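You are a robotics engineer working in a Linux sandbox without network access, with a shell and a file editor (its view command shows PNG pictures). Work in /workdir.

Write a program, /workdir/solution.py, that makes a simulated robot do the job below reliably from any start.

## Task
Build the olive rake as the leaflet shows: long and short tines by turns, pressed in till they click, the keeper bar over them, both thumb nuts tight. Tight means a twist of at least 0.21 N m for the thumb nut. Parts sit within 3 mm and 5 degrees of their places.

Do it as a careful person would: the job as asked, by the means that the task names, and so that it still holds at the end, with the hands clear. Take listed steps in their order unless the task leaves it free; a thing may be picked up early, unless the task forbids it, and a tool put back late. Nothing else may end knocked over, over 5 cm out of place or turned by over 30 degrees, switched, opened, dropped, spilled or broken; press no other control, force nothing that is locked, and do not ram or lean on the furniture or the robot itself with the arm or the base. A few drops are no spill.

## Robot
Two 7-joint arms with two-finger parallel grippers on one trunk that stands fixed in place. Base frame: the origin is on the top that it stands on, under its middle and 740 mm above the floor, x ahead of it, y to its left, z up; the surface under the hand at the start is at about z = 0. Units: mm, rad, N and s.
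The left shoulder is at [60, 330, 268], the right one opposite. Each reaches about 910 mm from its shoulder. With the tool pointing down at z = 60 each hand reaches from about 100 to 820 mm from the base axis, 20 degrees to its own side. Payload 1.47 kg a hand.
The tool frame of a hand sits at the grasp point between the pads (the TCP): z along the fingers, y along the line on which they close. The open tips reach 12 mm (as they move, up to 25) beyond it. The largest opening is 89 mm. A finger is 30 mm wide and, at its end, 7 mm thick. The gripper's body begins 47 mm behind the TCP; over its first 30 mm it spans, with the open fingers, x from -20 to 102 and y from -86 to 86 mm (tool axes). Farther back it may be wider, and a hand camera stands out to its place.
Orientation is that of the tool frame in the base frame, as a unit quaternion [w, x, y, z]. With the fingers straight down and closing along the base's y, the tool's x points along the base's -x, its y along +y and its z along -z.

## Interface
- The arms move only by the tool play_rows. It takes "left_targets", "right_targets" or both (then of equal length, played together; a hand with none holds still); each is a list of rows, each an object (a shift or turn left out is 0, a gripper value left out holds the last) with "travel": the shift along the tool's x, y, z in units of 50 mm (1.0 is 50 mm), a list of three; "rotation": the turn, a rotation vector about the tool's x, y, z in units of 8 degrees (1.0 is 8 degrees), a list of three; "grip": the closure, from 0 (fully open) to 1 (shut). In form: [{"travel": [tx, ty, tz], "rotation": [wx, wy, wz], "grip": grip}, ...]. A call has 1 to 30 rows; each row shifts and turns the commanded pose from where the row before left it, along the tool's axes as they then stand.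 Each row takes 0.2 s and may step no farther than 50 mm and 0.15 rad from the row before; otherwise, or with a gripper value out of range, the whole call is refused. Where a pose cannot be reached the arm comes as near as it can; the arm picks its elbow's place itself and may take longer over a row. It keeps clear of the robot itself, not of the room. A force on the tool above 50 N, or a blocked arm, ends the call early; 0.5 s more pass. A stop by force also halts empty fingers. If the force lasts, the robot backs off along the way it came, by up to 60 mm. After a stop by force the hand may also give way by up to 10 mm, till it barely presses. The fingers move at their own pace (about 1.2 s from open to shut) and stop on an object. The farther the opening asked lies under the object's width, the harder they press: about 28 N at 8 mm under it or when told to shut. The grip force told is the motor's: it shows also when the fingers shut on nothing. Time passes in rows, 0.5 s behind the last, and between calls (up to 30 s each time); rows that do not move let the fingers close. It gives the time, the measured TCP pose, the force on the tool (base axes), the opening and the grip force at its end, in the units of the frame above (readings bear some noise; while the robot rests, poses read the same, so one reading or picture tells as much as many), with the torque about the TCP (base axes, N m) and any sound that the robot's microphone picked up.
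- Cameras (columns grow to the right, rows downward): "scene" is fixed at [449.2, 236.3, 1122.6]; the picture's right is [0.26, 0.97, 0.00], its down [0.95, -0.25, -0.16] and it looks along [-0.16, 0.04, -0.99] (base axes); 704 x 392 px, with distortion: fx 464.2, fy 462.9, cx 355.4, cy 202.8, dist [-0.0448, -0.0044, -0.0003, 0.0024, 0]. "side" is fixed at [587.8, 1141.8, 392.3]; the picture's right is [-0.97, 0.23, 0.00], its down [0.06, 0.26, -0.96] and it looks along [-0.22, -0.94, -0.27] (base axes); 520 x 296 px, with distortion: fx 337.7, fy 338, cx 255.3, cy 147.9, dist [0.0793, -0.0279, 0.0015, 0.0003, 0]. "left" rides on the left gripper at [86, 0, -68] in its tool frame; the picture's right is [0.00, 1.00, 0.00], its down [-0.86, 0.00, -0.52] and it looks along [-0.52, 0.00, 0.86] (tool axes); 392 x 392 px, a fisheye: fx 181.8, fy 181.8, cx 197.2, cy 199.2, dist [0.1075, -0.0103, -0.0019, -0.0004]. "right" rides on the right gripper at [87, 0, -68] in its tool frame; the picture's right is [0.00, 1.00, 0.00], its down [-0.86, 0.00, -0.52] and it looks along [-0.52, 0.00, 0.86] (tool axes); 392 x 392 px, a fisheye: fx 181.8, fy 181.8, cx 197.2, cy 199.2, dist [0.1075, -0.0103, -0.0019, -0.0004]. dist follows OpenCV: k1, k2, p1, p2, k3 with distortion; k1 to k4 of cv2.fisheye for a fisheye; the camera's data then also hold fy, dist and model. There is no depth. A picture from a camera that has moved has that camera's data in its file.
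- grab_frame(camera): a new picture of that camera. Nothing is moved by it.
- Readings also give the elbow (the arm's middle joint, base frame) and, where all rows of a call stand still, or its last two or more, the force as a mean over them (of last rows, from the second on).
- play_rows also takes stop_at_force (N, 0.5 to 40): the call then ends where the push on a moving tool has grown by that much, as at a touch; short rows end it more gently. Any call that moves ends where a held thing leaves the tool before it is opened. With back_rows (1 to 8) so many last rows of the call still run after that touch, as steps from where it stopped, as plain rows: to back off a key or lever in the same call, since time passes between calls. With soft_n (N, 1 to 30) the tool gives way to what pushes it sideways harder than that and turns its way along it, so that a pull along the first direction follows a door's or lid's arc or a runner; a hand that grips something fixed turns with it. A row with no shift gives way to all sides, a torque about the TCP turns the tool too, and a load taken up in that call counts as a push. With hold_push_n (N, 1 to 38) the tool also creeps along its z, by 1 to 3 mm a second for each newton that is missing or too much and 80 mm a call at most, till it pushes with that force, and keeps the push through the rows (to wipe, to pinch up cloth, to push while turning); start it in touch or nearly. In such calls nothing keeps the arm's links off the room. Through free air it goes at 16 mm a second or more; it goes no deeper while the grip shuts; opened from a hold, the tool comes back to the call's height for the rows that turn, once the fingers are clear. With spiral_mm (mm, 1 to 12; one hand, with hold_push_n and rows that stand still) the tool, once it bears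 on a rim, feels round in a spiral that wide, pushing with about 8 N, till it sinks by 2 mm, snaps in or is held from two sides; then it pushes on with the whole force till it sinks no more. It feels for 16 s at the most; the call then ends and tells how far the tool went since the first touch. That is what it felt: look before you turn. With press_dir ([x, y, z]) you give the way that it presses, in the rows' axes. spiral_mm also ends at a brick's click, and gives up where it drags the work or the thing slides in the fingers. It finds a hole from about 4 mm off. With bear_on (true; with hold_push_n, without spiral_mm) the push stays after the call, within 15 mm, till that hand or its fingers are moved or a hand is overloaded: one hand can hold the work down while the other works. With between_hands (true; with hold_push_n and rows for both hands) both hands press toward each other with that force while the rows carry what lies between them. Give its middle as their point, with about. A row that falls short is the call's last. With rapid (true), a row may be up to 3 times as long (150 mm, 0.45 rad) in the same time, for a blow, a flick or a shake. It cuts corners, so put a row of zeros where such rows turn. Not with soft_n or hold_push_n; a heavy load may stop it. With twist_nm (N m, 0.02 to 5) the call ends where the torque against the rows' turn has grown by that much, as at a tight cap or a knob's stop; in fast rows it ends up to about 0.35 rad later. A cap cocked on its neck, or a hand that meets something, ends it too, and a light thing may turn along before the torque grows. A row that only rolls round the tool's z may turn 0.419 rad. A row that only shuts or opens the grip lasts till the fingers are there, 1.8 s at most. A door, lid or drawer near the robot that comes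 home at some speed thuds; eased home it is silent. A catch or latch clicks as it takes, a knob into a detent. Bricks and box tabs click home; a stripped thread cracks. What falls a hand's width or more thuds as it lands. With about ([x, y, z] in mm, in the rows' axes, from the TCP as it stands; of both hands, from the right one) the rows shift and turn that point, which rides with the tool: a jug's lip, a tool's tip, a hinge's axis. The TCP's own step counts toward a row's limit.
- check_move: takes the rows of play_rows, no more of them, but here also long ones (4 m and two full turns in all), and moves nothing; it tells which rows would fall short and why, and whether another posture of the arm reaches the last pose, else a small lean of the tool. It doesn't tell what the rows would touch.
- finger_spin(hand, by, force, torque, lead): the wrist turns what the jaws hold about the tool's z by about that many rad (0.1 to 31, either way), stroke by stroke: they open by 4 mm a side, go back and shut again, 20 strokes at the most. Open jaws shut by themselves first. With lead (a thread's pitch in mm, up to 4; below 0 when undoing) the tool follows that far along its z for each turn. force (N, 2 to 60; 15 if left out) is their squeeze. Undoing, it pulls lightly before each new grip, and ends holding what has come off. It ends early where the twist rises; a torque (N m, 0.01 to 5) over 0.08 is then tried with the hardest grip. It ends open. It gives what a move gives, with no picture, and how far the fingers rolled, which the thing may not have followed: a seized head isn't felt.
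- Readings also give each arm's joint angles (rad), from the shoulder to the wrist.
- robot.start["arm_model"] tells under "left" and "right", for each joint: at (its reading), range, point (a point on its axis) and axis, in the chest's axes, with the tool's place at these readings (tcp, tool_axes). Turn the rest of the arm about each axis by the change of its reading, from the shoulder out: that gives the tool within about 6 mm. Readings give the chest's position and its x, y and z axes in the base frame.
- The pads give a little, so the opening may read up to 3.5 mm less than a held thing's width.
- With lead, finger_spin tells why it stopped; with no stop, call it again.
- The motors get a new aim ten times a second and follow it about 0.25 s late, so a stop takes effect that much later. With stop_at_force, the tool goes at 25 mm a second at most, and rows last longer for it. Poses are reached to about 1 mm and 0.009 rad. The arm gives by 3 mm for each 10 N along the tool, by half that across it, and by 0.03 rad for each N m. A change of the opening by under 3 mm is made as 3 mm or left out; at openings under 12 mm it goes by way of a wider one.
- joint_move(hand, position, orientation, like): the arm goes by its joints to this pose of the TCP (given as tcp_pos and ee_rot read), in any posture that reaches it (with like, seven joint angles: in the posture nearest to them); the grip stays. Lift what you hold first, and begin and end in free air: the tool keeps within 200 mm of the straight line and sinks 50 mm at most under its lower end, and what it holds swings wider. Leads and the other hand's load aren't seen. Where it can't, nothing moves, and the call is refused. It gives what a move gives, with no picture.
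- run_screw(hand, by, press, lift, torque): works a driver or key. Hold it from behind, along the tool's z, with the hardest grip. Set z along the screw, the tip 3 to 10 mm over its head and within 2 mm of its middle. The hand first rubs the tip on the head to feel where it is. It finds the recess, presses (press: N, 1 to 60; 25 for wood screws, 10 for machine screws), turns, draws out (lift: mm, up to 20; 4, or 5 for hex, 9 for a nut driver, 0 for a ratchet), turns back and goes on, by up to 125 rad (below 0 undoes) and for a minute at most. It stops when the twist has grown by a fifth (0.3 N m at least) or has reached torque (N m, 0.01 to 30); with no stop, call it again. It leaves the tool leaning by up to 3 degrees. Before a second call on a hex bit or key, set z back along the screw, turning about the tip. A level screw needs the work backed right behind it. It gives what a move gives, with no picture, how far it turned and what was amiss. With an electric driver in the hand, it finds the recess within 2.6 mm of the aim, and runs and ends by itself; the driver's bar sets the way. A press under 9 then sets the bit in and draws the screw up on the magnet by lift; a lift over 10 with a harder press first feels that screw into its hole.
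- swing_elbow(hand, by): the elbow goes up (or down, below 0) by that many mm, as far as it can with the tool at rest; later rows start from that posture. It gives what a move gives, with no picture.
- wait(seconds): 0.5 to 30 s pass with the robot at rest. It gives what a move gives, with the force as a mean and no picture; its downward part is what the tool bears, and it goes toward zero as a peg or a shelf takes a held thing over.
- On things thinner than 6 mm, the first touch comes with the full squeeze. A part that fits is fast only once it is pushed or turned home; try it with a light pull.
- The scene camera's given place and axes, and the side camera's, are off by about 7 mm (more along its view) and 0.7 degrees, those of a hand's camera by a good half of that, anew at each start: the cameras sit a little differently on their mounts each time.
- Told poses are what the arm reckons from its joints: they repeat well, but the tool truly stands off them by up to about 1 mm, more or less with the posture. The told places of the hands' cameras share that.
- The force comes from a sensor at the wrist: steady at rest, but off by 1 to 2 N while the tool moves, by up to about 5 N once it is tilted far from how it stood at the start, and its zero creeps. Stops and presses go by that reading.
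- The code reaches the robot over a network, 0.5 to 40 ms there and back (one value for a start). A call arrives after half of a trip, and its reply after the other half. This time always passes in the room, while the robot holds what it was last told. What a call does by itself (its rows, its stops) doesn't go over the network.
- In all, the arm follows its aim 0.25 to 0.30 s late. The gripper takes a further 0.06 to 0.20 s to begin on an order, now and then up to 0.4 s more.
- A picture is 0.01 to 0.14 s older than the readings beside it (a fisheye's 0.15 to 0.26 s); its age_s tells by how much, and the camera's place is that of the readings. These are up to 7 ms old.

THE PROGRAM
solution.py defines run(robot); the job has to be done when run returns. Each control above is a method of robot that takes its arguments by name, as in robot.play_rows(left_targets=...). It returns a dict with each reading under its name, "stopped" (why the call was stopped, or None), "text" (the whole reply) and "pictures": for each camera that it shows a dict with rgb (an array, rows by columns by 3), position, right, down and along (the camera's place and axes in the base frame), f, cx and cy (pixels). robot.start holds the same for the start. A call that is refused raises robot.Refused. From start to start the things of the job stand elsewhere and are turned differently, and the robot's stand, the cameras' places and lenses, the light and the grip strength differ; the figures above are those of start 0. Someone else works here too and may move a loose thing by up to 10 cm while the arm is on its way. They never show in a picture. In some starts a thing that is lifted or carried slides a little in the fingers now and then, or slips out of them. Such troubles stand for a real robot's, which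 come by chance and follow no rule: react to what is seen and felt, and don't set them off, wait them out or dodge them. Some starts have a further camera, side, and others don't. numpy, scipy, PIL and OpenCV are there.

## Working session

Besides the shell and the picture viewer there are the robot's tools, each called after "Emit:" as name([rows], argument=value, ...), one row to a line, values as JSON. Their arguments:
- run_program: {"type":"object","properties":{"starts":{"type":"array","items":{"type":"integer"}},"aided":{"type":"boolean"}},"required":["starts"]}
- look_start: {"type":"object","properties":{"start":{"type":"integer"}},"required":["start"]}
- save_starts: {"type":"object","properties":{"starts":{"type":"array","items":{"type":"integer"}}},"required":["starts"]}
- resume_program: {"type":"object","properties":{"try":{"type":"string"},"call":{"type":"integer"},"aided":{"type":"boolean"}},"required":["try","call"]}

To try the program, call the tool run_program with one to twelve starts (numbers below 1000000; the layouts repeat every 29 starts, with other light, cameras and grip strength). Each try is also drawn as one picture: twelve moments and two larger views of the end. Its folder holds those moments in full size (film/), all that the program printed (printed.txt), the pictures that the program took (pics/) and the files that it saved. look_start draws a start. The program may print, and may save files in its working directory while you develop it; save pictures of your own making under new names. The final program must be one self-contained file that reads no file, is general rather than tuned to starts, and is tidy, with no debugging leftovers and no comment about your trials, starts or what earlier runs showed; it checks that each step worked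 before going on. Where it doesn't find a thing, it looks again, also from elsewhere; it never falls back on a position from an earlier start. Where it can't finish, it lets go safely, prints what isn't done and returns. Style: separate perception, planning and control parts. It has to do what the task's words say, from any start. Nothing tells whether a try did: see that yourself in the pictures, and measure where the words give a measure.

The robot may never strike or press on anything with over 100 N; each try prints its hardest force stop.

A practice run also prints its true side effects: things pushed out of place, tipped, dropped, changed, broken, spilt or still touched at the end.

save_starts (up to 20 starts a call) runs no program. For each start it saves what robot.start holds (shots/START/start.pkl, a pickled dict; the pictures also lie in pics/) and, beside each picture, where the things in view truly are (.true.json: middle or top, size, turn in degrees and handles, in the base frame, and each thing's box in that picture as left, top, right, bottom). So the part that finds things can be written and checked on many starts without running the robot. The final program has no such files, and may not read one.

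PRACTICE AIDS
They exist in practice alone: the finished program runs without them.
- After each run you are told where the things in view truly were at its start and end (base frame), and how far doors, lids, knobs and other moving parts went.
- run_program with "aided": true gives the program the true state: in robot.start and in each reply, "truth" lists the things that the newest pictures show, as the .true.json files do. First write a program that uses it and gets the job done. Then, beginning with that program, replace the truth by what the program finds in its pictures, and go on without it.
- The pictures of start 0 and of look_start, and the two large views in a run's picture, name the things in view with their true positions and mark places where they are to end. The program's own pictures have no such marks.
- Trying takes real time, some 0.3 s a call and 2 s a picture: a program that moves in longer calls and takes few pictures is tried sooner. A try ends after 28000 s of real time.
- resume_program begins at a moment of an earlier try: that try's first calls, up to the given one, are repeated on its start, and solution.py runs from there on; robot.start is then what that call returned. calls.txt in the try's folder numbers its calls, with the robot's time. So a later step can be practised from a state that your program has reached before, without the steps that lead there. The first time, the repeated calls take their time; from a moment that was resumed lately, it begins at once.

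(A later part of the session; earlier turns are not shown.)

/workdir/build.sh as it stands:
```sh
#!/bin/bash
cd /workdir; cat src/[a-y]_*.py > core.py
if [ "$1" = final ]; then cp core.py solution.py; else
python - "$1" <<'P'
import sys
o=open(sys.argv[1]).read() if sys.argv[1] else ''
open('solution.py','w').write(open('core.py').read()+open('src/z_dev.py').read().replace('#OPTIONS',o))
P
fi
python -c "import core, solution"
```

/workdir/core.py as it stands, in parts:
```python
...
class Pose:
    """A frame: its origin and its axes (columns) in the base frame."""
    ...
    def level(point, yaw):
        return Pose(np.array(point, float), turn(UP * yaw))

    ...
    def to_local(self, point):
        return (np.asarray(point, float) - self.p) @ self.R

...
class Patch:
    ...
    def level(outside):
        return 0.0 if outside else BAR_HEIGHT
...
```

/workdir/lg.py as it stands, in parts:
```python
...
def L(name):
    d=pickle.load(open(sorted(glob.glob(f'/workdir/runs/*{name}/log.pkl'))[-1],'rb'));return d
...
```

```bash
cd /workdir && cat src/k_survey.py src/l_tines.py src/m_bar.py
```

```text
class Step:
    """A step of the job. attempt() does it or raises Trouble, and may then be called again."""
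    name, attempts = "", 8

    def __init__(self, bench):
        self.bench = bench
        self.near = None        # about where its part was left

    def attempt(self):
        raise NotImplementedError

    def carry_out(self):
        for _ in range(self.attempts):
            try:
                self.attempt()
                return True
            except (Trouble, self.bench.robot.Refused) as trouble:
                print(f"{self.name}: {trouble}")
                self.near = self.bench.free_hand()
        return False


class Survey(Step):
    """Finds the head, the racks and the leaflet, and learns how the worker's camera sits."""
    name, attempts = "finding the head and the racks", 2

    def attempt(self):
        bench = self.bench
        self.locate_head()
        self.calibrate(bench.worker)
        bench.fixed.update(surroundings(bench.head))
        racks = dict(self.find_rack(side) for side in (-1, 1))
        if len(racks) < 2:
            raise Trouble("the racks can't be told apart")
        bench.racks = racks
        del bench.fixed["racks"]
        for kind, feet in racks.items():
            (u0, n, _), (u1, _, _) = bench.head.to_local([feet[0], feet[-1]])
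            bench.fixed[f"{kind.name} rack"] = Box(bench.head, (min(u0, u1) - 30, max(u0, u1) + 30),
                                                   (n - 22, n + 22), (0, RACK_Z))
            for foot in feet:
                bench.note_tine(foot, kind)

    def overviews(self):
        """Sets of pictures of the whole table, from new places each time."""
        bench, pictures = self.bench, self.bench.robot.start["pictures"]
        if bench.head is None:
            yield [arm.view(pictures[arm.hand]) for arm in bench.arms] + [View(pictures["scene"])]
        for roll in (1.5, 0.0, -1.5):
            arms = [arm for arm in bench.arms if not arm.stowed]
            for arm in arms:
                side = np.sign(arm.kinematics.shoulder[1])
                bench.reach(arm, [arm.kinematics.join(at_height(arm.pose.p, 420.0), np.zeros(3), side * roll)])
            yield [arm.look() for arm in arms] + [bench.look_from_afar()]

    def locate_head(self):
        bench = self.bench
        head = next(filter(None, map(find_head, self.overviews())), None)
        if head is None:
            raise Trouble("the rake head is not to be seen")
        bench.head = head
        bench.worker, bench.helper = sorted(bench.arms, key=lambda arm: head.to_local(arm.kinematics.shoulder)[1])
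        bench.fixed.update({**surroundings(head), **leaflet_room(head, bench.leaflet_fronts)})
        bench.fixed["racks"] = Box(head, (-450, 450), (-40, 20), (0, 170))

    def calibrate(self, arm):
        """Looks at the sockets from several sides, to learn the head's place and the camera's."""
        bench, sightings = self.bench, []
        bench.use(arm)
        arm.open(TINE_OPENING)
        for turned, u, z in [(90, 0, 390), (180, -150, 285), (90, -110, 285), (90, 110, 285), (0, 150, 285),
                             (0, 0, 370), (45, 60, 300), (135, -60, 300), (90, 60, 320), (90, -60, 320)]:
            R = pointing_down(bench.head.yaw + np.radians(turned))
            if not bench.reach(arm, [Pose.placing(CAMERA, bench.head.to_base([u, 0, z]), R)]):
                continue
            view = arm.look()
            if not sightings:
                bench.head = find_head([view]) or bench.head
            found = find_sockets(view, bench.head, 4.0 if sightings else 16.0)
            if len(found) >= (5 if sightings else 10):
                sightings.append((view.picture, found))
                bench.head, arm.mount, misfit = fit_head_and_mount(sightings, bench.head)
                if len(sightings) > 2:
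                    bench.note_leaflet(arm.view(view.picture))
                if len(sightings) >= 6 and misfit < 0.8:
                    return
        raise Trouble("the head's sockets can't be measured")

    def find_rack(self, side):
        """Looks at a rack from behind, so that the bare table is the tines' background."""
        head = self.bench.head
        for distance, off in [(260, 0.0), (300, 0.5), (300, -0.5), (380, 0.0)]:
            yaws = head.yaw + np.pi / 2 + off + vec(0.0, 0.3, -0.3, 0.6, -0.6)
            view = self.bench.look_at(head.to_base([side * 315, -10, 60]), distance, yaws=yaws, slant=0.35)
            rack = view and find_rack(view, head, side)
            if rack:
                return rack
        raise Trouble("a rack of tines is not to be seen")


class SetTine(Step):
    """Takes one tine from its rack and presses it into its socket. The farthest socket comes first."""

    def __init__(self, bench, kind, number):
        super().__init__(bench)
        self.kind, self.number = kind, number
        self.name = f"{kind.name} tine {number + 1}"
        self.seat = None        # the place of its foot in its socket
        self.slot = None        # the same in the rack where it last stood
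        self.stands = []        # the places at which it may stand now

    def attempt(self):
        bench, kind = self.bench, self.kind
        if self.seat is None:
            self.slot = bench.racks[kind][self.number]
            sockets = sorted(kind.sockets, reverse=bench.head.to_local(self.slot)[0] < 0)
            self.seat = bench.head.to_base([sockets[self.number], 0.0, SOCKET_Z - SHANK])
            self.stands = [self.slot]
        if not self.stands:
            self.stand_up(self.take_fallen())
        foot = self.stands[0]
        try:
            held = self.take(foot)
            if foot is not self.seat:
                self.slot = foot
                self.carry(held)
            self.insert(held)
        except Lost:
            self.stands = [hole for hole in (foot, self.seat)
                           if norm(at_height(bench.worker.pose.p - hole, 0.0)) < 50.0]
            raise

    # ---- the usual way -----------------------------------------------------------------

    def take(self, foot):
        """Draws the tine out of the hole it stands in and gives its frame in tool axes."""
        bench, arm, kind = self.bench, self.bench.worker, self.kind
        toward_head = bench.head.yaw + (np.pi if bench.head.to_local(foot)[0] > 0 else 0.0)
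        hold = Pose(foot + UP * kind.grip, pointing_down(toward_head))
        bench.use(arm)
        arm.open(TINE_OPENING)
        if not bench.travel(arm, Pose(foot + UP * (LONG.length + 38.0), hold.R), hold):
            raise Trouble("there is no way to it")
        blocked = arm.feel_down(arm.aim.p[2] - hold.p[2], 6.0, 5.0)
        self.stands.pop(0)
        bench.forget_tine(foot)
        if not blocked:
            arm.centre(UP * kind.grip, foot, 0.8)
        if blocked or not 3.0 < arm.shut() < 10.0:
            arm.open(TINE_OPENING)
            raise Trouble("it does not stand in its hole")
        held = Pose(arm.pose.to_local(foot) * vec(1, 0, 1), turn([np.pi, 0.0, 0.0]))
        arm.hold(arm.pose.carrying(held).to_base(kind.outline), hold.R[:, 0])
        arm.shift(UP * (SHANK + 15.0), 8.0)
        return held

    def carry(self, held):
        """Brings the tine over its socket, after a look at how it hangs."""
        bench, arm, kind = self.bench, self.bench.worker, self.kind
        foot = at_height(self.seat, max(SOCKET_Z + 24.0, TINE_TOP + 37.0 - kind.grip))
        over = Pose.placing(held.p, foot, arm.aim.R)
        bench.carry([over.shifted(-45.0 * bench.head.R[:, 1])])
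        seen, fit = fit_held_tine(arm.look(), arm.pose, held, kind)
        if fit > 0.6 and seen.gap(held)[0] > 9.0:
            self.stand_up(seen)
            raise Trouble("it swung in the fingers")
        arm.move(over, 22.0)
        arm.shift(UP * (SOCKET_Z + 24.0 - foot[2]), 22.0)

    def insert(self, held):
        bench, arm = self.bench, self.bench.worker
        arm.heard = ""
        try:
            arm.feel_in(held.p, self.seat + UP * SHANK, SHANK, taps=7)
        except Lost:
            raise
        except Trouble:
            bench.draw_back(arm)
            seen, fit = fit_held_tine(arm.look(), arm.pose, held, self.kind)
            self.stand_up(seen if fit > 0.6 else held)
            raise
        self.stands = [self.seat]
        clicked = arm.push_till_click(30.0)
        arm.open(TINE_OPENING)
        clear = Pose(at_height(self.seat, TINE_TOP + 42.0), arm.aim.R)
        arm.move(clear, 30.0)
        if not clicked:
            clicked = self.press_on_top()
            arm.move(clear, 30.0)
        if not clicked:
            raise Trouble("it does not click")
        bench.note_tine(self.seat, self.kind)

    def press_on_top(self):
        """Presses the tine home with the shut fingertips, which can push harder than they can hold."""
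        arm = self.bench.worker
        arm.shut()
        top = self.seat[2] + self.kind.length + tip_reach(0.0)
        return arm.feel_down(arm.aim.p[2] - top + 5.0, 4.0) and arm.push_till_click(44.0)

    # ---- a tine that has fallen --------------------------------------------------------

    def find_fallen(self):
        tine = self.bench.search(self.near, (48.0, np.inf), 300.0, 0.55,
                                 lambda views, place: fit_fallen_tine(views, place, self.kind))
        if tine is None:
            self.stands = [self.slot, self.seat]
            raise Trouble("it is not to be seen")
        return tine

    def ways_to_stand(self, held):
        """The holes and poses, the roomiest first, in which the worker could stand a tine held so."""
        bench = self.bench
        ways = standing_poses(held, bench.vacant_slots() + [self.seat])
        mover = bench.mover(bench.worker, TINE_OPENING, loaded=False)
        gaps = np.minimum(*(mover.clearance([pose.raised(by) for _, pose in ways]) for by in (0.0, 40.0)))
        costs = [np.dot(bench.worker.pose.gap(pose), (0.02, 10.0)) + 25 * (foot is self.seat) - min(gap, 20.0)
                 for (foot, pose), gap in zip(ways, gaps)]
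        return [ways[i] for i in np.argsort(costs) if gaps[i] > 6.0]

    def take_fallen(self):
        """Takes the tine so that it can be stood up, after moving it into the open if need be."""
        bench, kind = self.bench, self.kind
        near_tip = kind.length - 20.0
        for _ in range(3):
            tine, best, others = self.find_fallen(), [], []
            for slant, end in itertools.product((10, 20, 33, 50, 70, 90), (0.0, np.pi)):
                holds = tine_holds(tine, near_tip, slant, end)
                if holds and self.ways_to_stand(tine_in_tool(near_tip, slant, end)):
                    best += [(cost + 5 * (slant < 20), bench.worker, pose) for cost, pose in holds]
            for grip in itertools.product(np.linspace(48.0, near_tip, 4), (-25, 0, 25, 50), (0.0, np.pi)):
                others += [(50 + cost + 30 * (arm is bench.helper), arm, pose)
                           for cost, pose in tine_holds(tine, *grip) for arm in bench.arms]
            rod = Rod(tine.p, tine.to_base(UP * kind.length), 4.5)
            arm, hold = bench.approach(best + others, TINE_OPENING, rod, least_gap=0.5)
            across = np.cross(np.cross(tine.R[:, 2], -hold.R[:, 2] + 0.01 * hold.R[:, 0]), tine.R[:, 2])
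            held = bench.pick(arm, hold, tine, kind.outline, across, (3.0, 15.0), beyond=2.0)
            if any(hold is pose for _, _, pose in best):
                return squared(held)
            self.near = bench.set_aside(arm)
        raise Trouble("it can't be taken by its tip")

    def stand_up(self, held):
        """Stands the held tine in a vacant hole, from where it can be taken the usual way."""
        bench, arm = self.bench, self.bench.worker
        for foot, pose in self.ways_to_stand(held)[:10]:
            if bench.travel(arm, pose.raised(SHANK + 22.0), pose):
                arm.feel_in(held.p, foot + UP * SHANK, SHANK, taps=35)
                self.stands = [foot]
                arm.open(TINE_OPENING)
                arm.move(backed_off(arm.aim, HOVER), 15.0)
                bench.note_tine(foot, self.kind)
                return
        raise Trouble("there is no way to stand it up")


class SetBar(Step):
    """Takes the keeper bar by one end and lowers it over the tines and the studs."""
    name = "keeper bar"

    def __init__(self, bench):
        super().__init__(bench)
        self.left_on_rake = False

    def attempt(self):
        bench, arm = self.bench, self.bench.worker
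        bench.fixed["tines"] = Box(bench.head, (-114, 114), (-4.5, 4.5), (SOCKET_Z, TINE_TOP))
        if not (self.left_on_rake and self.press_down()):
            held = self.take()
            try:
                down = self.lower(held)
            except Lost:
                self.left_on_rake = abs(bench.head.to_local(arm.pose.p)[1]) < 40.0
                raise
            self.left_on_rake = True
            if not (down or self.press_down()):
                raise Trouble("it does not go down")
        bench.fixed["set bar"] = Box(bench.head.raised(BAR_SEAT), *BAR_EXTENT)

    def find(self):
        bench = self.bench
        for _ in bench.table_views(self.near):
            rough = bench.loose_bar
            close = rough and bench.look_closely(rough.p, (330, 400))
            if close:
                bench.note_loose_things(close, rough, 300, 200)
                bar, fit = fit_bar(close, find_bar(close, rough, 40, 40)[0], [15, 8, 0, 0, 0, 0.05])
                bench.loose_bar = None
                if fit > 0.45:
                    return bar
        raise Trouble("it is not to be seen")

    def take(self):
        """Takes the bar by one end, after moving it into the open if need be."""
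        bench = self.bench
        for _ in range(4):
            bar = self.find()
            ends = [(cost, bench.worker, pose) for cost, pose in bar_holds(bar, [150.0], (-15, -22, -28))]
            others = [(40 + cost + 15 * (arm is bench.helper), arm, pose) for arm in bench.arms for cost, pose
                      in bar_holds(bar, [0.0, 50.0, -50.0, 100.0, -100.0, 145.0, -145.0], (0, -14, 14, -27, 30))]
            arm, hold = bench.approach(ends + others, BAR_OPENING, Box(bar, *BAR_EXTENT))
            seen, fit = fit_bar(arm.look(), bar, [12, 8, 0, 0, 0, 0.04])
            self.near = bar.p
            if fit < 0.45:
                continue
            outline = box_points(*BAR_EXTENT, 34.0)
            held = bench.pick(arm, seen.carrying(hold.within(bar)), seen, outline, UP, (27.0, 36.0))
            if any(hold is pose for _, _, pose in ends):
                return held
            self.near = bench.set_aside(arm)
        raise Trouble("it can't be taken by an end")

    def lower(self, held):
        """Threads the bar on and lets go of it. Tells whether it was felt to reach its seat."""
        bench, arm, head = self.bench, self.bench.worker, self.bench.head
        tips = at_height(head.p, TINE_TOP)
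        bench.carry([Pose.level(tips + UP * 35.0, head.yaw + end).carrier(held) for end in (0.0, np.pi)])
        arm.feel_down(25.0, 4.0, 5.0)
        arm.feel_in(held.p, tips, TINE_TOP - BAR_SEAT, taps=13, step=5.0)

        def still_to_go():
            return arm.pose.to_base(held.p)[2] - BAR_SEAT
        for _ in range(3):
            if still_to_go() > 3.0:
                arm.feel_down(still_to_go() + 5.0, 6.0, 5.0)
        down = abs(still_to_go()) <= 3.0
        arm.open(BAR_WIDTH + 14.0)
        outward = head.R[:, 0] * np.sign(head.to_local(arm.aim.p)[0])
        arm.shift(10.0 * outward + UP * 30.0, 15.0)
        arm.move(Pose(at_height(arm.aim.p, TRANSIT_Z), arm.aim.R))
        return down

    def press_down(self):
        """Presses on the bar's ends by turns, and tells whether both are felt at the seat's height."""
        bench, arm, seated = self.bench, self.bench.worker, 0
        self.left_on_rake = False
        bench.use(arm)
        arm.shut()
        for side in (1, -1) * 4:
            place = bench.head.to_base([side * (BAR_LENGTH / 2 + 6.0), 0.0, TRANSIT_Z])
            above = Pose(place, pointing_down(bench.head.yaw + (side < 0) * np.pi))
            if not bench.travel(arm, above):
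                raise Trouble("there is no way to its end")
            arm.feel_down(TRANSIT_Z - tip_reach(0.0) - BAR_SEAT - 4.0, 5.0, 5.0)
            proud = fingertip_height(arm.pose, 0.0) - BAR_SEAT - BAR_HEIGHT
            arm.move(above)
            seated = seated + 1 if abs(proud) < 4.0 else 0
            if seated == 2 or proud <= -4.0:
                break
        self.left_on_rake = proud > -4.0
        return seated == 2
```

```bash
cd /workdir && cat src/n_nuts.py src/r_run.py src/z_dev.py x_tines.py x_nuts.py x_drop.py lv.py pv.py lg.py
```

```text
class SetNut(Step):
    """Sets a thumb nut on a stud and turns it tight, in quarter turns that clear the tines."""
    STROKE, HEIGHT, AIM = np.pi / 2, 174.0, 1.55 * NUT_TIGHT

    def __init__(self, bench, number):
        super().__init__(bench)
        self.name, self.u = f"thumb nut {number + 1}", STUDS[number]
        self.top = None         # the frame of the stud's top, with x away from the tines
        self.left_on_stud = False
        self.strokes = 0

    def attempt(self):
        head = self.bench.head
        self.top = Pose.level(head.to_base([self.u, 0, STUD_TOP]), head.yaw + (self.u < 0) * np.pi)
        try:
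            if self.left_on_stud:
                self.come_back()
            else:
                self.start(self.take())
        except Trouble:
            self.bench.nuts_lie_upright = False
            raise
        try:
            self.tighten()
        finally:
            self.leave()
        middle = at_height(self.top.p, BAR_SEAT + BAR_HEIGHT + 2.0)
        self.bench.fixed[f"set {self.name}"] = Rod(middle, middle + UP, NUT_RADIUS + 2.0)

    def find_upright(self):
        bench = self.bench
        for _ in bench.table_views(self.near):
            for place in sorted(bench.loose_nuts, key=lambda place: norm(place - self.top.p))[:3]:
                view = bench.look_closely(place, (220, 290, 380))
                face = view and fit_nut(view, Pose.level(at_height(place, NUT_HEIGHT), 0.0), 30.0)
                if face is not None:
                    bench.note_loose_things(view, Pose.level(place, 0.0), 150, 150)
                    return Pose.level(at_height(face, 0.0), 0.0)
                bench.loose_nuts = [other for other in bench.loose_nuts if other is not place]
        return None

    def find_fallen(self):
        def fit(views, place):
            leaning = not self.bench.on_free_table(place, NUT_RADIUS + 5.0)
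            return fit_fallen_nut(views, place, np.arange(0, 181, 30 if leaning else 90))
        return self.bench.search(self.near, (20.0, 60.0), 200.0, 0.8, fit)

    def take(self):
        """Takes a nut from straight above, after moving it into the open or turning it if need be."""
        bench = self.bench
        for _ in range(6):
            nut = self.find_upright() if bench.nuts_lie_upright else self.find_fallen()
            if nut is None:
                raise Trouble("it is not to be seen")
            self.near, axis = nut.p, nut.R[:, 2]
            bench.loose_nuts = [other for other in bench.loose_nuts if norm(other - nut.p) > 25.0]
            options = [(cost + 50 * (arm is bench.helper), arm, pose) for arm in bench.arms
                       for cost, pose in nut_holds(nut, arm.kinematics.shoulder, self.top)]
            arm, hold = bench.approach(options, NUT_OPENING, Rod(nut.p, nut.p + axis * 6.0, NUT_RADIUS))
            shift = np.zeros(3)
            if abs(axis[2]) > 0.99:
                face = Pose.level(at_height(nut.p, nut.to_base(NUT_OUTLINE)[:, 2].max()), 0.0)
                seen = fit_nut(arm.look(), face, 12.0)
                if seen is None:
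                    continue
                shift = seen - face.p
            held = bench.pick(arm, hold.shifted(shift), nut.shifted(shift), NUT_OUTLINE, axis, (25.0, 34.0))
            if arm is bench.worker and min(axis[2], -hold.R[2, 2]) > 0.999:
                return held
            self.near = bench.set_aside(arm)
        raise Trouble("it can't be taken from above")

    def start(self, held):
        """Sets the held nut on the stud's plain end."""
        bench, arm = self.bench, self.bench.worker
        try:
            bench.carry([Pose.placing(held.p, self.top.p + UP * 25.0, pointing_down(self.top.yaw))])
            face = fit_nut(arm.look(), arm.pose.carrying(held).raised(NUT_HEIGHT), 10.0)
            bottom = held.p if face is None else arm.pose.to_local(face - UP * NUT_HEIGHT)
            arm.spiral_in(bottom, self.top.p, NUT_LEAD_IN)
            self.left_on_stud, self.strokes = True, 0
            arm.play(arm.roll_rows(self.STROKE / 2, 4, 1.0))
        except Lost:
            self.left_on_stud = norm(at_height(arm.pose.p - self.top.p, 0.0)) < 15.0
            raise

    def come_back(self):
        """Brings the open fingers round a nut that was left on the stud."""
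        bench, arm = self.bench, self.bench.worker
        bench.use(arm)
        arm.open(NUT_OPENING)
        above = Pose(at_height(self.top.p, self.HEIGHT + 40.0), pointing_down(self.top.yaw))
        if not bench.travel(arm, above):
            raise Trouble("there is no way to its stud")
        if arm.feel_down(40.0, 5.0):
            self.left_on_stud = False
            raise Trouble("something lies beside its stud")

    def regrip(self):
        """Opens, turns back, and shuts on the nut again. Gives the twist read with the fingers free."""
        arm = self.bench.worker
        goal = Pose(at_height(self.top.p, self.HEIGHT), pointing_down(self.top.yaw + self.STROKE / 2))
        arm.load = None
        arm.play([grip_row(39.0)] + arm.roll_rows(-wrap(goal.yaw - arm.aim.yaw), 4))
        idle, rows = arm.reading("moment")[2], arm.rows([goal])
        arm.aim = goal
        arm.play(rows + [grip_row(0.0)])
        if not 25.0 < arm.width < 34.0:
            self.left_on_stud = False
            raise Trouble("it is not on its stud")
        return idle

    def tighten(self):
        arm, best, hard_strokes = self.bench.worker, 0.0, 0
        free_strokes = (STUD_TOP - NUT_LEAD_IN - BAR_SEAT - BAR_HEIGHT) / NUT_LEAD * 4
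        while best < self.AIM and hard_strokes < 3 and self.strokes < 2 * free_strokes:
            idle = self.regrip()
            self.strokes += 1
            if best < 0.1:
                rows = 5 if self.strokes < 0.75 * free_strokes else 12
                arm.play(arm.roll_rows(self.STROKE, rows, 0.4), twist_nm=0.12)
                best = arm.reading("moment")[2] - idle
            while best < self.AIM and wrap(arm.aim.yaw - self.top.yaw) > 0.02 - self.STROKE / 2:
                arm.play(arm.roll_rows(0.08, 1))
                best = max(best, arm.reading("moment")[2] - idle)
            hard_strokes += best > 1.2 * NUT_TIGHT
        if best <= 1.2 * NUT_TIGHT:
            raise Trouble("it does not get tight")
        if self.strokes < 0.5 * free_strokes:
            raise Trouble("it binds before it is down on the bar")

    def leave(self):
        arm = self.bench.worker
        arm.open(NUT_OPENING - 2.0)
        arm.move(Pose(arm.aim.p, pointing_down(self.top.yaw)))
        arm.move(Pose(at_height(arm.aim.p, TRANSIT_Z), arm.aim.R))


def run(robot):
    bench = Bench(robot)
    stages = [[Survey(bench)],
              [SetTine(bench, kind, number) for kind in (LONG, SHORT) for number in range(len(kind.sockets))],
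              [SetBar(bench)],
              [SetNut(bench, number) for number in range(len(STUDS))]]
    for stage in stages:
        # A step that fails gets a second turn after the others, when there is more room.
        for step in 2 * stage:
            if step in stage and step.carry_out():
                stage.remove(step)
        if stage:
            break
    if bench.busy is not None:
        with contextlib.suppress(Trouble, robot.Refused):
            bench.park(bench.busy)
    undone = [step.name for stage in stages for step in stage]
    print("Not done: " + ", ".join(undone) if undone else "The rake is built.")
# ---- development wrapper (not part of the program)
DROPS = {}          # part -> (chance on a first lift, chance on later lifts, latest time)
EXPERIMENT = None
#OPTIONS
_run = run
def run(robot):
    import pickle, traceback, time, sys, builtins
    log = []; notes = []; jobs = []; plan = {}
    rng = np.random.default_rng(int(abs(robot.start["pictures"]["scene"]["position"][0]) * 1000) + 1)
    def callers():
        f = sys._getframe(2); names = []; step = None
        while f is not None and len(names) < 16:
            names.append(f.f_code.co_name)
            if isinstance(f.f_locals.get('self'), Step): step = f.f_locals['self']
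            f = f.f_back
        return names, step
    def slip(kw):
        "opens the fingers in mid-carry, to practise the recovery"
        hand = [h for h in HANDS if h + '_targets' in kw][0]; arm = jobs[0].arms[HANDS.index(hand)]
        rows = kw[hand + '_targets']
        if arm.load is None or plan.get('at') is None: return None
        k = int(max(0, plan['at']) / 0.2); plan['at'] -= 0.2 * len(rows) + 0.5
        if k >= len(rows) or len(kw) > 1 or any('grip' in r for r in rows): return None
        plan['at'] = None; k = min(k, 27)
        rows = [dict(r) for r in rows[:k + 3]]; rows[k].update(grip_row(arm.width + 9))
        robot.play_rows(**{hand + '_targets': rows})
        r = robot.play_rows(**{hand + '_targets': [grip_row(0.0)]})
        r['stopped'] = 'injected: the held thing left the tool'
        return r
    class W:
        start = robot.start
        Refused = robot.Refused
        def __getattr__(s, k):
            def call(**kw):
                r = (slip(kw) if k == 'play_rows' else None) or getattr(robot, k)(**kw)
                e = {a: b for a, b in r.items() if a not in ('pictures', 'text') and (a != 'truth' or k == 'grab_frame')}
                e['call'] = k; e['kw'] = {a: (len(b) if a.endswith('targets') else b) for a, b in kw.items()}
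                if k == 'check_move' or r.get('stopped') or 'heard' in r.get('text', '') or 'spiral_mm' in kw: e['text'] = r['text']
                if k == 'grab_frame': e['pictures'] = r['pictures']
                e['stack'], step = callers(); e['step'] = step and step.name
                log.append(e)
                st = r.get('stopped') or ''
                if st and 'changed' not in st and 'torque grew' not in st and 'left the' not in st: say('  STOP', st[:90])
                return r
            return call
    G = globals(); said = []
    def say(*a):
        text = ' '.join(map(str, a)); notes.append((len(log), 'print', text))
        if text not in said[-1:] and len(said) < 40: builtins.print(len(log), text)
        said.append(text)
    G['print'] = say
    def watch(name):
        f = G[name]
        def g(*a, **k):
            r = f(*a, **k)
            plain = (r.p, r.R) if isinstance(r, Pose) else (r[0].p, r[0].R, r[1]) if isinstance(r, tuple) and isinstance(r[0], Pose) else r
            notes.append((len(log), name, plain, [v.usable for v in a[0]] if isinstance(a[0], list) else None, a[1] if isinstance(a[0], list) else None)); return r
        G[name] = g
        return f
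    kept = {n: watch(n) for n in ('fit_held_tine', 'fit_bar', 'fit_nut', 'fit_fallen_tine', 'fit_fallen_nut')}
    init, hold, lifted = Bench.__init__, Arm.hold, set()
    def keep(self, rb): jobs.append(self); init(self, rb)
    def hold_and_plan(self, *a):
        hold(self, *a); step = callers()[1]; plan['at'] = None
        for part, (first, later, latest) in DROPS.items():
            if step and part in step.name:
                if rng.random() < (later if step.name in lifted else first): plan['at'] = rng.uniform(0.3, latest)
                lifted.add(step.name)
    Bench.__init__ = keep; Arm.hold = hold_and_plan
    t = time.time()
    try: (EXPERIMENT or _run)(W())
    except Exception: builtins.print(traceback.format_exc()[-900:])
    Bench.__init__ = init; Arm.hold = hold; G.update(kept); del G['print']
    j = jobs[0]
    pickle.dump(dict(log=log, notes=notes, start=robot.start, head=None if j.head is None else (j.head.p, j.head.yaw), mount={a.hand: a.mount for a in j.arms}, fronts=j.leaflet_fronts), open('log.pkl', 'wb'))
    builtins.print('real %.0f s, cpu %.0f s' % (time.time() - t, time.process_time()))
DROPS = {'tine': (1.0, 0.0, 12.0)}
def EXPERIMENT(robot):
    bench = Bench(robot)
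    Survey(bench).carry_out()
    for kind in (LONG, SHORT):
        for n in range(len(kind.sockets)):
            step = SetTine(bench, kind, n); step.attempts = 4
            if not step.carry_out(): print('GIVEN UP')
            if step.near is not None and bench.worker.readings['clock'] > 2200: return
DROPS = {}
def EXPERIMENT(robot):
    bench = Bench(robot)
    Survey(bench).carry_out()
    arm, head = bench.worker, bench.head
    rng = np.random.default_rng(int(abs(robot.start["pictures"]["scene"]["position"][0]) * 1000))
    near = None
    for k in range(12):
        step = SetNut(bench, int(rng.integers(2))); step.near = near
        step.top = Pose.level(head.to_base([step.u, 0, STUD_TOP]), head.yaw + (step.u < 0) * np.pi)
        try:
            held = step.take()
            if k % 3 == 0:
                held.p[:2] += rng.uniform(-2.5, 2.5, 2)
                bench.carry([Pose.placing(held.p, step.top.p + UP * 25.0, pointing_down(step.top.yaw))])
                arm.look()
                arm.spiral_in(held.p, step.top.p, NUT_LEAD_IN)
                arm.look()
                arm.shift(UP * 35.0, 8.0)
            place = head.to_base([rng.uniform(-170, 170), rng.uniform(-120, -55), rng.uniform(90, 170)])
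            R = pointing_down(head.yaw + rng.choice([0, np.pi]), rng.uniform(-0.5, 1.0))
            if not bench.reach(arm, [Pose(place + UP * z, R) for z in (0, 40, 80, 120)]): bench.set_aside(arm)
            arm.open(44.0); near = at_height(arm.pose.p, 0.0); bench.nuts_lie_upright = False
        except Trouble as t:
            print(k, t); near = bench.free_hand(); bench.nuts_lie_upright = False
        if arm.readings['clock'] > 1200: return

def run(robot):
    job = Job(robot)
    job.survey()
    arm = job.worker
    rng = np.random.default_rng(int(abs(robot.start["left_tcp_pos"][0]) * 10))
    keep_long = rng.random() < 0.5
    for kind in (LONG, SHORT):
        if kind is LONG and keep_long:
            job.set_tines(LONG); continue
        side = np.sign(job.head.to_local(job.racks[kind][0])[0])
        for slot, socket in enumerate(sorted(kind.sockets, key=lambda u: -side * u)):
            if kind is SHORT and not keep_long: break
            foot = job.take_tine(kind, slot)
            start = job.head.to_local(arm.aim.to_base(foot))
            high = max(SOCKET_Z + 22.0, 290.0 - kind.grip)
            pose, path = arm.aim, []
            for place in [(start[0] - 8 * side, start[1], 70.0), (side * 205, -45, high), (socket, -45, high), (socket, 0, high)]:
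                goal = Pose.placing(foot, job.head.to_base(place), pose.R)
                path += straight_line(pose, goal, 35.0); pose = goal
            rows = arm.rows(path); arm.aim = path[-1]; arm.load = None
            k = int(rng.integers(0, len(rows)))
            rows[k]["grip"] = 0.75
            arm.play(rows + [{"travel": [0, 0, 0]}] * 6)
            print("drop", kind.name, job.head.to_local(path[k].to_base(foot)).round())
            arm.move(Pose(at_height(arm.aim.p, 330.0), arm.aim.R))
    job.things["set tines"] = Box(job.head, (-120, 120), (-6, 6), (118, 255))
    for u, n, dist in [(-170, -120, 400), (170, -120, 400), (0, -100, 380), (-100, -100, 300), (100, -100, 300), (250, -80, 300), (-250, -80, 300), (0, 80, 380)]:
        job.look_at(arm, job.head.to_base([u, n, 0]), dist)
    job.park(arm)
    job.look_from_afar()
from lg import *
import sys
# lv.py run from to : list calls
def show(d,a,b,skip=('check_move','grab_frame')):
    H=C.Pose.level(*d['head']);h=job_at(d,1).worker.hand
    for i in range(a,min(b,len(d['log']))):
        e=d['log'][i]
        for n in d.get('notes',[]):
            if n[0]==i:
                r=n[2];print('   >',n[1],r if isinstance(r,str) or r is None else (H.to_local(r[0]).round(1),(r[1][:,2]@H.R).round(2),*np.round(r[2:],2)) if isinstance(r,tuple) else H.to_local(r).round(1))
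        if e['call'] in skip or e['stack'][1]=='look': continue
        hh=h if any(k.startswith(h) for k in e['kw']) or not any(k.endswith('targets') for k in e['kw']) else [x for x in('left','right') if x!=h][0]
        st=[s for s in e['stack'] if s not in('play','follow','shift','go','carry_out','run','attempt','<genexpr>','take_route','travel','reach','call')][:2]
        print(i+1,'/'.join(st),*list(e['kw'].values())[:2],'' if hh==h else 'HELPER',*(H.to_local(e[hh+'_tcp_pos']).round(1) if hh+'_tcp_pos' in e else ''),'w',e.get(hh+'_width'),'S' if e.get('stopped') else '','' if 'heard' not in e.get('text','') else 'HEARD')
if __name__=='__main__': show(L(sys.argv[1]),int(sys.argv[2]),int(sys.argv[3]),() if len(sys.argv)>4 else ('check_move','grab_frame'))
from lg import *
import sys
# pv.py run scale cols calls... : pictures of those calls
d=L(sys.argv[1]);sc=float(sys.argv[2]);cols=int(sys.argv[3]);ims=[]
for c in sys.argv[4:]:
    crop=None
    if ':' in c: c,q=c.split(':');crop=list(map(int,q.split(',')))
    im=list(d['log'][int(c)-1]['pictures'].values())[0]['rgb'][:,:,::-1]
    if crop: im=im[crop[1]:crop[3],crop[0]:crop[2]]
    im=cv2.resize(np.ascontiguousarray(im),None,fx=sc,fy=sc,interpolation=cv2.INTER_CUBIC);cv2.putText(im,c,(3,14),0,.5,(0,255,255),1);ims.append(im)
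H=max(i.shape[0] for i in ims);W=max(i.shape[1] for i in ims);o=np.zeros((H*((len(ims)+cols-1)//cols),W*cols,3),np.uint8)
for k,i in enumerate(ims): o[k//cols*H:k//cols*H+i.shape[0],k%cols*W:k%cols*W+i.shape[1]]=i
cv2.imwrite('v/out.png',o)
import pickle,glob,numpy as np,core as C,cv2
np.set_printoptions(precision=2,suppress=True,linewidth=170)
def L(name):
    d=pickle.load(open(sorted(glob.glob(f'/workdir/runs/*{name}/log.pkl'))[-1],'rb'));return d
def job_at(d,i):
    "a Job with the readings as they stood after call i"
    class R: start=dict(d['start']);Refused=Exception
    j=C.Bench(R)
    for e in d['log'][:i]: j.arms[0].readings.update({k:v for k,v in e.items() if k.startswith(('left','right'))})
    for a in j.arms: a.aim=a.pose;a.mount=d['mount'][a.hand]
    j.head=C.Pose.level(*d['head']);j.worker,j.helper=sorted(j.arms,key=lambda a:j.head.to_local(a.kinematics.shoulder)[1])
    j.fixed.update(C.surroundings(j.head));return j
```

```bash
cd /workdir && ./build.sh x_tines.py && tail -50 solution.py | head -5 && ls runs | tail -5 && df -h /workdir | tail -1
```

```text
        r = robot.play_rows(**{hand + '_targets': [grip_row(0.0)]})
        r['stopped'] = 'injected: the held thing left the tool'
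        return r
    class W:
        start = robot.start
021_start8
022_start39
022_start46
022_start5
022_start88
/dev/vda        252G  2.4G   79G   3% /
```

Emit:
run_program(starts=[1,3,4,6], aided=true)

```text
start 1: the program ran to its end; ended at 1287 s after 891 calls; force stops 0; side effects: none; picture: runs/023_start1/film.png
truly, at the start (base frame, mm): keeper bar middle [259.0, 383.0, 6.0], turned 42.0 degrees; long tine middle [590.0, 407.0, 89.0], turned -135.0 degrees; long tine middle [566.0, 383.0, 89.0], turned -135.0 degrees; long tine middle [542.0, 359.0, 89.0], turned -135.0 degrees; long tine middle [518.0, 335.0, 89.0], turned -135.0 degrees; long tine middle [494.0, 311.0, 89.0], turned -135.0 degrees; long tine middle [470.0, 287.0, 89.0], turned -135.0 degrees; short tine middle [133.0, -51.0, 69.0], turned -135.0 degrees; short tine middle [109.0, -75.0, 69.0], turned -135.0 degrees; short tine middle [85.0, -99.0, 69.0], turned -135.0 degrees; short tine middle [61.0, -123.0, 69.0], turned -135.0 degrees; short tine middle [37.0, -147.0, 69.0], turned -135.0 degrees; thumb nut middle [53.0, 81.0, 8.0], turned -151.0 degrees; thumb nut middle [-83.0, 67.0, 8.0], turned 15.0 degrees; rake head middle [311.0, 113.0, 88.0], turned -135.0 degrees; leaflet middle [593.0, 8.0, 133.0], turned -136.0 degrees
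truly, at the end (base frame, mm): keeper bar middle [259.0, 383.0, 6.0], turned 42.0 degrees; long tine middle [389.0, 191.0, 177.0], turned -54.0 degrees; long tine middle [358.0, 160.0, 177.0], turned -72.0 degrees; long tine middle [327.0, 129.0, 177.0], turned -27.0 degrees; long tine middle [296.0, 98.0, 177.0], turned -24.0 degrees; long tine middle [265.0, 67.0, 177.0], turned -112.0 degrees; long tine middle [234.0, 36.0, 177.0], turned -170.0 degrees; short tine middle [374.0, 176.0, 157.0], turned -135.0 degrees; short tine middle [343.0, 145.0, 157.0], turned -135.0 degrees; short tine middle [312.0, 113.0, 157.0], turned -127.0 degrees; short tine middle [281.0, 82.0, 157.0], turned -97.0 degrees; short tine middle [159.0, 98.0, 6.0], turned 134.0 degrees; thumb nut middle [53.0, 81.0, 8.0], turned -151.0 degrees; thumb nut middle [-83.0, 67.0, 8.0], turned 15.0 degrees; rake head middle [312.0, 113.0, 88.0], turned -135.0 degrees; leaflet middle [593.0, 8.0, 133.0], turned -136.0 degrees
50 long tine 1: it slipped out of the fingers
83 long tine 2: it slipped out of the fingers
107 long tine 3: it slipped out of the fingers
222 long tine 4: it slipped out of the fingers
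230 long tine 4: it does not stand in its hole
305 long tine 4: it found no way there; nothing moved
338 long tine 5: it slipped out of the fingers
446 long tine 6: it slipped out of the fingers
452 long tine 6: it does not stand in its hole
570 short tine 1: it slipped out of the fingers
606 short tine 2: it slipped out of the fingers
637 short tine 3: it slipped out of the fingers
669 short tine 4: it slipped out of the fingers
675 short tine 4: it does not stand in its hole
743 short tine 5: it slipped out of the fingers
864 short tine 5: it is not to be seen
871 short tine 5: it does not stand in its hole
879 GIVEN UP
real 1682 s, cpu 102 s

start 3: the program ran to its end; ended at 1491 s after 1012 calls; force stops 0; side effects: none; picture: runs/023_start3/film.png
truly, at the start (base frame, mm): keeper bar middle [389.0, 493.0, 6.0], turned 86.0 degrees; long tine middle [661.0, 478.0, 89.0], turned -135.0 degrees; long tine middle [637.0, 454.0, 89.0], turned -135.0 degrees; long tine middle [613.0, 429.0, 89.0], turned -135.0 degrees; long tine middle [589.0, 405.0, 89.0], turned -135.0 degrees; long tine middle [565.0, 381.0, 89.0], turned -135.0 degrees; long tine middle [541.0, 357.0, 89.0], turned -135.0 degrees; short tine middle [204.0, 20.0, 69.0], turned -135.0 degrees; short tine middle [180.0, -4.0, 69.0], turned -135.0 degrees; short tine middle [156.0, -28.0, 69.0], turned -135.0 degrees; short tine middle [132.0, -52.0, 69.0], turned -135.0 degrees; short tine middle [108.0, -76.0, 69.0], turned -135.0 degrees; thumb nut middle [176.0, 119.0, 8.0], turned -105.0 degrees; thumb nut middle [89.0, 7.0, 8.0], turned 140.0 degrees; rake head middle [382.0, 184.0, 88.0], turned -135.0 degrees; leaflet middle [554.0, 101.0, 133.0], turned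 -132.0 degrees
truly, at the end (base frame, mm): keeper bar middle [389.0, 493.0, 6.0], turned 86.0 degrees; long tine middle [460.0, 261.0, 177.0], turned -139.0 degrees; long tine middle [428.0, 230.0, 177.0], turned -127.0 degrees; long tine middle [397.0, 199.0, 177.0], turned -20.0 degrees; long tine middle [366.0, 168.0, 177.0], turned -175.0 degrees; long tine middle [335.0, 137.0, 177.0], turned 121.0 degrees; long tine middle [304.0, 106.0, 177.0], turned -135.0 degrees; short tine middle [444.0, 246.0, 157.0], turned -102.0 degrees; short tine middle [311.0, 192.0, 6.0], turned 157.0 degrees; short tine middle [125.0, 350.0, 5.0], turned 1.0 degrees; short tine middle [351.0, 152.0, 157.0], turned -137.0 degrees; short tine middle [320.0, 121.0, 157.0], turned 46.0 degrees; thumb nut middle [176.0, 119.0, 8.0], turned -105.0 degrees; thumb nut middle [89.0, 7.0, 8.0], turned 140.0 degrees; rake head middle [382.0, 183.0, 88.0], turned -135.0 degrees; leaflet middle [554.0, 101.0, 133.0], turned -132.0 degrees
51 long tine 1: it slipped out of the fingers
81 long tine 2: it slipped out of the fingers
88 long tine 2: it does not stand in its hole
196 long tine 3: it slipped out of the fingers
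297 long tine 4: it slipped out of the fingers
305 long tine 4: it does not stand in its hole
422 long tine 5: it slipped out of the fingers
497 long tine 6: it slipped out of the fingers
538 long tine 6: the left arm fell short of its aim
576 short tine 1: it slipped out of the fingers
601 short tine 2: it slipped out of the fingers
677 short tine 2: it is not to be seen
684 short tine 2: it does not stand in its hole
693 GIVEN UP
707 short tine 3: it slipped out of the fingers
715 short tine 3: it does not stand in its hole
829 short tine 3: it is not to be seen
835 short tine 3: it does not stand in its hole
835 GIVEN UP
842 short tine 4: it slipped out of the fingers
876 short tine 5: it slipped out of the fingers
884 short tine 5: it does not stand in its hole
real 1929 s, cpu 121 s

start 4: the program ran to its end; ended at 833 s after 551 calls; force stops 0; side effects: none; picture: runs/023_start4/film.png
truly, at the start (base frame, mm): keeper bar middle [164.0, -181.0, 6.0], turned -40.0 degrees; long tine middle [18.0, 166.0, 89.0], turned -45.0 degrees; long tine middle [42.0, 142.0, 89.0], turned -45.0 degrees; long tine middle [66.0, 118.0, 89.0], turned -45.0 degrees; long tine middle [90.0, 94.0, 89.0], turned -45.0 degrees; long tine middle [114.0, 70.0, 89.0], turned -45.0 degrees; long tine middle [138.0, 46.0, 89.0], turned -45.0 degrees; short tine middle [475.0, -291.0, 69.0], turned -45.0 degrees; short tine middle [499.0, -315.0, 69.0], turned -45.0 degrees; short tine middle [523.0, -340.0, 69.0], turned -45.0 degrees; short tine middle [547.0, -364.0, 69.0], turned -45.0 degrees; short tine middle [571.0, -388.0, 69.0], turned -45.0 degrees; thumb nut middle [416.0, -298.0, 8.0], turned 169.0 degrees; thumb nut middle [266.0, -421.0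, 8.0], turned -67.0 degrees; rake head middle [311.0, -113.0, 88.0], turned -45.0 degrees; leaflet middle [462.0, 31.0, 133.0], turned -37.0 degrees
truly, at the end (base frame, mm): keeper bar middle [164.0, -181.0, 6.0], turned -40.0 degrees; long tine middle [233.0, -35.0, 177.0], turned 0.0 degrees; long tine middle [264.0, -66.0, 177.0], turned -43.0 degrees; long tine middle [296.0, -97.0, 177.0], turned -40.0 degrees; long tine middle [327.0, -128.0, 177.0], turned -51.0 degrees; long tine middle [358.0, -160.0, 177.0], turned -34.0 degrees; long tine middle [389.0, -191.0, 177.0], turned -14.0 degrees; short tine middle [249.0, -51.0, 157.0], turned -47.0 degrees; short tine middle [280.0, -82.0, 157.0], turned -19.0 degrees; short tine middle [311.0, -113.0, 157.0], turned -41.0 degrees; short tine middle [485.0, -318.0, 36.0], turned 65.0 degrees; short tine middle [571.0, -388.0, 69.0], turned -45.0 degrees; thumb nut middle [416.0, -298.0, 8.0], turned 169.0 degrees; thumb nut middle [266.0, -421.0, 8.0], turned -67.0 degrees; rake head middle [311.0, -113.0, 88.0], turned -45.0 degrees; leaflet middle [462.0, 31.0, 133.0], turned -37.0 degrees
46 long tine 1: it slipped out of the fingers
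124 long tine 2: it slipped out of the fingers
154 long tine 3: it slipped out of the fingers
160 long tine 3: it does not stand in its hole
234 long tine 4: it slipped out of the fingers
261 long tine 5: it slipped out of the fingers
298 long tine 6: it slipped out of the fingers
334   STOP stopped in row 23 (right hand): the arm was blocked (forearm on something outside); the co
334 long tine 6: the right arm was stopped: stopped in row 23 (right hand): the arm was blocked (forearm on something outside); the commanded pose is now the measured one
421 short tine 1: it slipped out of the fingers
455 short tine 2: it slipped out of the fingers
490 short tine 3: it slipped out of the fingers
520 short tine 4: it slipped out of the fingers
overwrite_input=overwrite_input,
                    method=method)
    r = func(a, **kwargs)
    result = _quantile(arr,
                       quantiles=q,
    ...<2 lines>...
                       out=out,
                       weights=wgt)
    slices_having_nans = np.isnan(arr[-1, ...])
                                  ~~~^^^^^^^^^
IndexError: index -1 is out of bounds for axis 0 with size 0

real 1141 s, cpu 67 s

start 6: the program ran to its end; ended at 1276 s after 889 calls; force stops 0; side effects: none; picture: runs/023_start6/film.png
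truly, at the start (base frame, mm): keeper bar middle [119.0, -204.0, 6.0], turned 133.0 degrees; long tine middle [88.0, 95.0, 89.0], turned -45.0 degrees; long tine middle [112.0, 71.0, 89.0], turned -45.0 degrees; long tine middle [136.0, 47.0, 89.0], turned -45.0 degrees; long tine middle [161.0, 23.0, 89.0], turned -45.0 degrees; long tine middle [185.0, -1.0, 89.0], turned -45.0 degrees; long tine middle [209.0, -25.0, 89.0], turned -45.0 degrees; short tine middle [546.0, -362.0, 69.0], turned -45.0 degrees; short tine middle [570.0, -386.0, 69.0], turned -45.0 degrees; short tine middle [594.0, -410.0, 69.0], turned -45.0 degrees; short tine middle [618.0, -434.0, 69.0], turned -45.0 degrees; short tine middle [642.0, -458.0, 69.0], turned -45.0 degrees; thumb nut middle [422.0, -384.0, 8.0], turned -25.0 degrees; thumb nut middle [390.0, -446.0, 8.0], turned 34.0 degrees; rake head middle [382.0, -184.0, 88.0], turned -45.0 degrees; leaflet middle [561.0, 6.0, 133.0], turned -63.0 degrees
truly, at the end (base frame, mm): keeper bar middle [119.0, -204.0, 6.0], turned 133.0 degrees; long tine middle [305.0, -106.0, 177.0], turned -45.0 degrees; long tine middle [336.0, -137.0, 177.0], turned 22.0 degrees; long tine middle [367.0, -169.0, 177.0], turned -37.0 degrees; long tine middle [398.0, -200.0, 177.0], turned -45.0 degrees; long tine middle [429.0, -231.0, 177.0], turned -78.0 degrees; long tine middle [460.0, -262.0, 177.0], turned -102.0 degrees; short tine middle [320.0, -122.0, 157.0], turned 75.0 degrees; short tine middle [351.0, -153.0, 157.0], turned -44.0 degrees; short tine middle [382.0, -184.0, 157.0], turned -23.0 degrees; short tine middle [413.0, -215.0, 157.0], turned -42.0 degrees; short tine middle [393.0, -332.0, 6.0], turned -130.0 degrees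; thumb nut middle [422.0, -384.0, 8.0], turned -25.0 degrees; thumb nut middle [390.0, -446.0, 8.0], turned 34.0 degrees; rake head middle [382.0, -184.0, 88.0], turned -45.0 degrees; leaflet middle [561.0, 6.0, 133.0], turned -63.0 degrees
47 long tine 1: it slipped out of the fingers
55 long tine 1: it does not stand in its hole
277 long tine 2: it slipped out of the fingers
283 long tine 2: it does not stand in its hole
349 long tine 3: it slipped out of the fingers
378 long tine 4: it slipped out of the fingers
413 long tine 5: it slipped out of the fingers
491 long tine 5: the right arm fell short of its aim
528 long tine 6: it slipped out of the fingers
554 short tine 1: it slipped out of the fingers
643 short tine 1: it did not come between the fingers
706 short tine 1: the right arm fell short of its aim
746 short tine 2: it slipped out of the fingers
775 short tine 3: it slipped out of the fingers
812 short tine 4: it slipped out of the fingers
837 short tine 5: it slipped out of the fingers
overwrite_input=overwrite_input,
                    method=method)
    r = func(a, **kwargs)
    result = _quantile(arr,
                       quantiles=q,
    ...<2 lines>...
                       out=out,
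                       weights=wgt)
    slices_having_nans = np.isnan(arr[-1, ...])
                                  ~~~^^^^^^^^^
IndexError: index -1 is out of bounds for axis 0 with size 0

real 1704 s, cpu 93 s
```

```bash
cd /workdir && python lv.py 023_start4 295 345 | cut -c1-150; python - <<'E'
from lg import *
d=L('023_start4')
H=C.Pose.level(*d['head'])
for i in range(328,338):
    e=d['log'][i];print(i+1,e['call'],e['stack'][:7],e.get('right_joint angles'),H.to_local(e['right_elbow']).round() if 'right_elbow' in e else '',e.get('text','')[:300] if e.get('stopped') else '')
print(d['fronts'])
E
```

```text
297 carry/carry 22  -238.5 -47.0 192.8 w 0.0 S 
298 open/carry 1  -238.5 -47.0 192.8 w 14.0  
   > print long tine 6: it slipped out of the fingers
300 look_at/table_views 3  -225.6 -44.7 319.9 w 14.0  
304 look_at/look_around 30  -214.1 -131.9 320.6 w 14.0  
305 look_at/look_around 9  -211.2 -150.5 224.9 w 14.0  
309 look_at/look_around 30  -217.5 -101.1 320.2 w 14.0  
310 look_at/look_around 7  -218.8 -92.2 233.8 w 14.0  
314 look_at/look_around 16  -261.5 -51.3 223.6 w 14.0  
318 look_at/look_around 3  -197.1 -94.2 232.1 w 14.0  
   > fit_fallen_tine (array([-278.1,  -56.9,    7.7]), array([ 0.91, -0.41, -0.03]))
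321 open/approach 1  -197.4 -93.8 232.5 w 22.1  
323 approach/take_fallen 23  -143.7 -116.4 71.7 w 22.1  
324 move/pick 2  -149.3 -114.3 46.2 w 22.1  
325 centre/pick 1  -150.2 -113.7 45.0 w 22.1  
326 centre/pick 1  -150.3 -113.7 46.2 w 22.1  
327 pick/take_fallen 7 5.0  -152.9 -112.2 27.9 w 22.1 S 
328 shut/pick 1  -152.9 -112.2 27.8 w 5.7  
329 pick/take_fallen 2  -152.7 -112.3 35.4 w 5.7  
330 pick/take_fallen 4  -145.2 -116.1 79.9 w 5.7  
332 stand_up/EXPERIMENT 30  -225.7 -38.7 319.2 w 5.7  
333 stand_up/EXPERIMENT 30  -301.6 -13.4 318.3 w 5.7  
334 stand_up/EXPERIMENT 26  -347.9 9.0 307.8 w 5.7 S 
   > print   STOP stopped in row 23 (right hand): the arm was blocked (forearm on something outside); the co
   > print long tine 6: the right arm was stopped: stopped in row 23 (right hand): the arm was blocked (forearm on something outside); the commanded p
338 set_aside/free_hand 30  -130.6 -48.0 319.2 w 5.7  
339 set_aside/free_hand 30  155.3 -83.1 318.3 w 5.7  
340 set_aside/free_hand 22  279.6 -150.8 67.4 w 5.7  
341 set_aside/free_hand 1  279.3 -149.6 69.3 w 5.7  
342 feel_down/put_down 13 3.0  279.1 -150.2 27.3 w 5.7 S 
343 open/put_down 1  279.2 -150.1 27.5 w 20.0  
344 put_down/set_aside 3  287.0 -149.8 86.2 w 20.0  
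329 play_rows ['play', 'follow', 'shift', 'pick', 'take_fallen', 'attempt', 'carry_out'] [0.956, -0.36, 0.515, 3.072, 0.955, 0.333, 1.763] [ -41. -395.  558.] 
330 play_rows ['play', 'follow', 'shift', 'pick', 'take_fallen', 'attempt', 'carry_out'] [0.876, -0.709, 0.503, 3.094, 0.763, 0.665, 1.899] [ -37. -489.  521.] 
331 check_move ['allows', 'take_route', 'travel', 'stand_up', 'attempt', 'carry_out', 'EXPERIMENT'] None  
332 play_rows ['play', 'follow', 'go', 'take_route', 'travel', 'stand_up', 'attempt'] [0.876, -0.499, 0.517, 2.203, 0.017, 1.36, 1.438] [ -42. -434.  547.] 
333 play_rows ['play', 'follow', 'go', 'take_route', 'travel', 'stand_up', 'attempt'] [1.798, -0.75, -0.37, 2.829, -0.084, 0.129, -0.227] [ 123. -402.  516.] 
334 play_rows ['play', 'follow', 'go', 'take_route', 'travel', 'stand_up', 'attempt'] [2.922, -1.473, -1.424, 2.19, -0.133, 0.915, -1.344] [ 192. -132.  304.] clock: 508.4
left_tcp_pos: [444.3, 135.5, 428.1]
left_ee_rot: [0.094, 0.97, -0.223, -0.019]
left_wrist_force: [-0.6, -0.3, 0.3]
left_moment: [0.03, -0.08, 0.01]
left_width: 88.9
left_gripper_force: 0.0
left_joint angles: [-1.831, 0.175, 2.302, 1.599, 0.063, 1.649, 0.031]
left_elbow: [93.1, 355.9, 56
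335 check_move ['allows', 'take_route', 'travel', 'set_aside', 'free_hand', 'carry_out', 'EXPERIMENT'] None  
336 check_move ['allows', 'take_route', 'travel', 'set_aside', 'free_hand', 'carry_out', 'EXPERIMENT'] None  
337 check_move ['allows', 'take_route', 'travel', 'set_aside', 'free_hand', 'carry_out', 'EXPERIMENT'] None  
338 play_rows ['play', 'follow', 'go', 'take_route', 'travel', 'set_aside', 'free_hand'] [1.588, -1.152, -0.466, 2.702, -0.272, 1.031, -0.311] [ 170. -487.  430.] 
[135. 400.  95.  95. 120. 120. 135. 145. 430. 430.]
```

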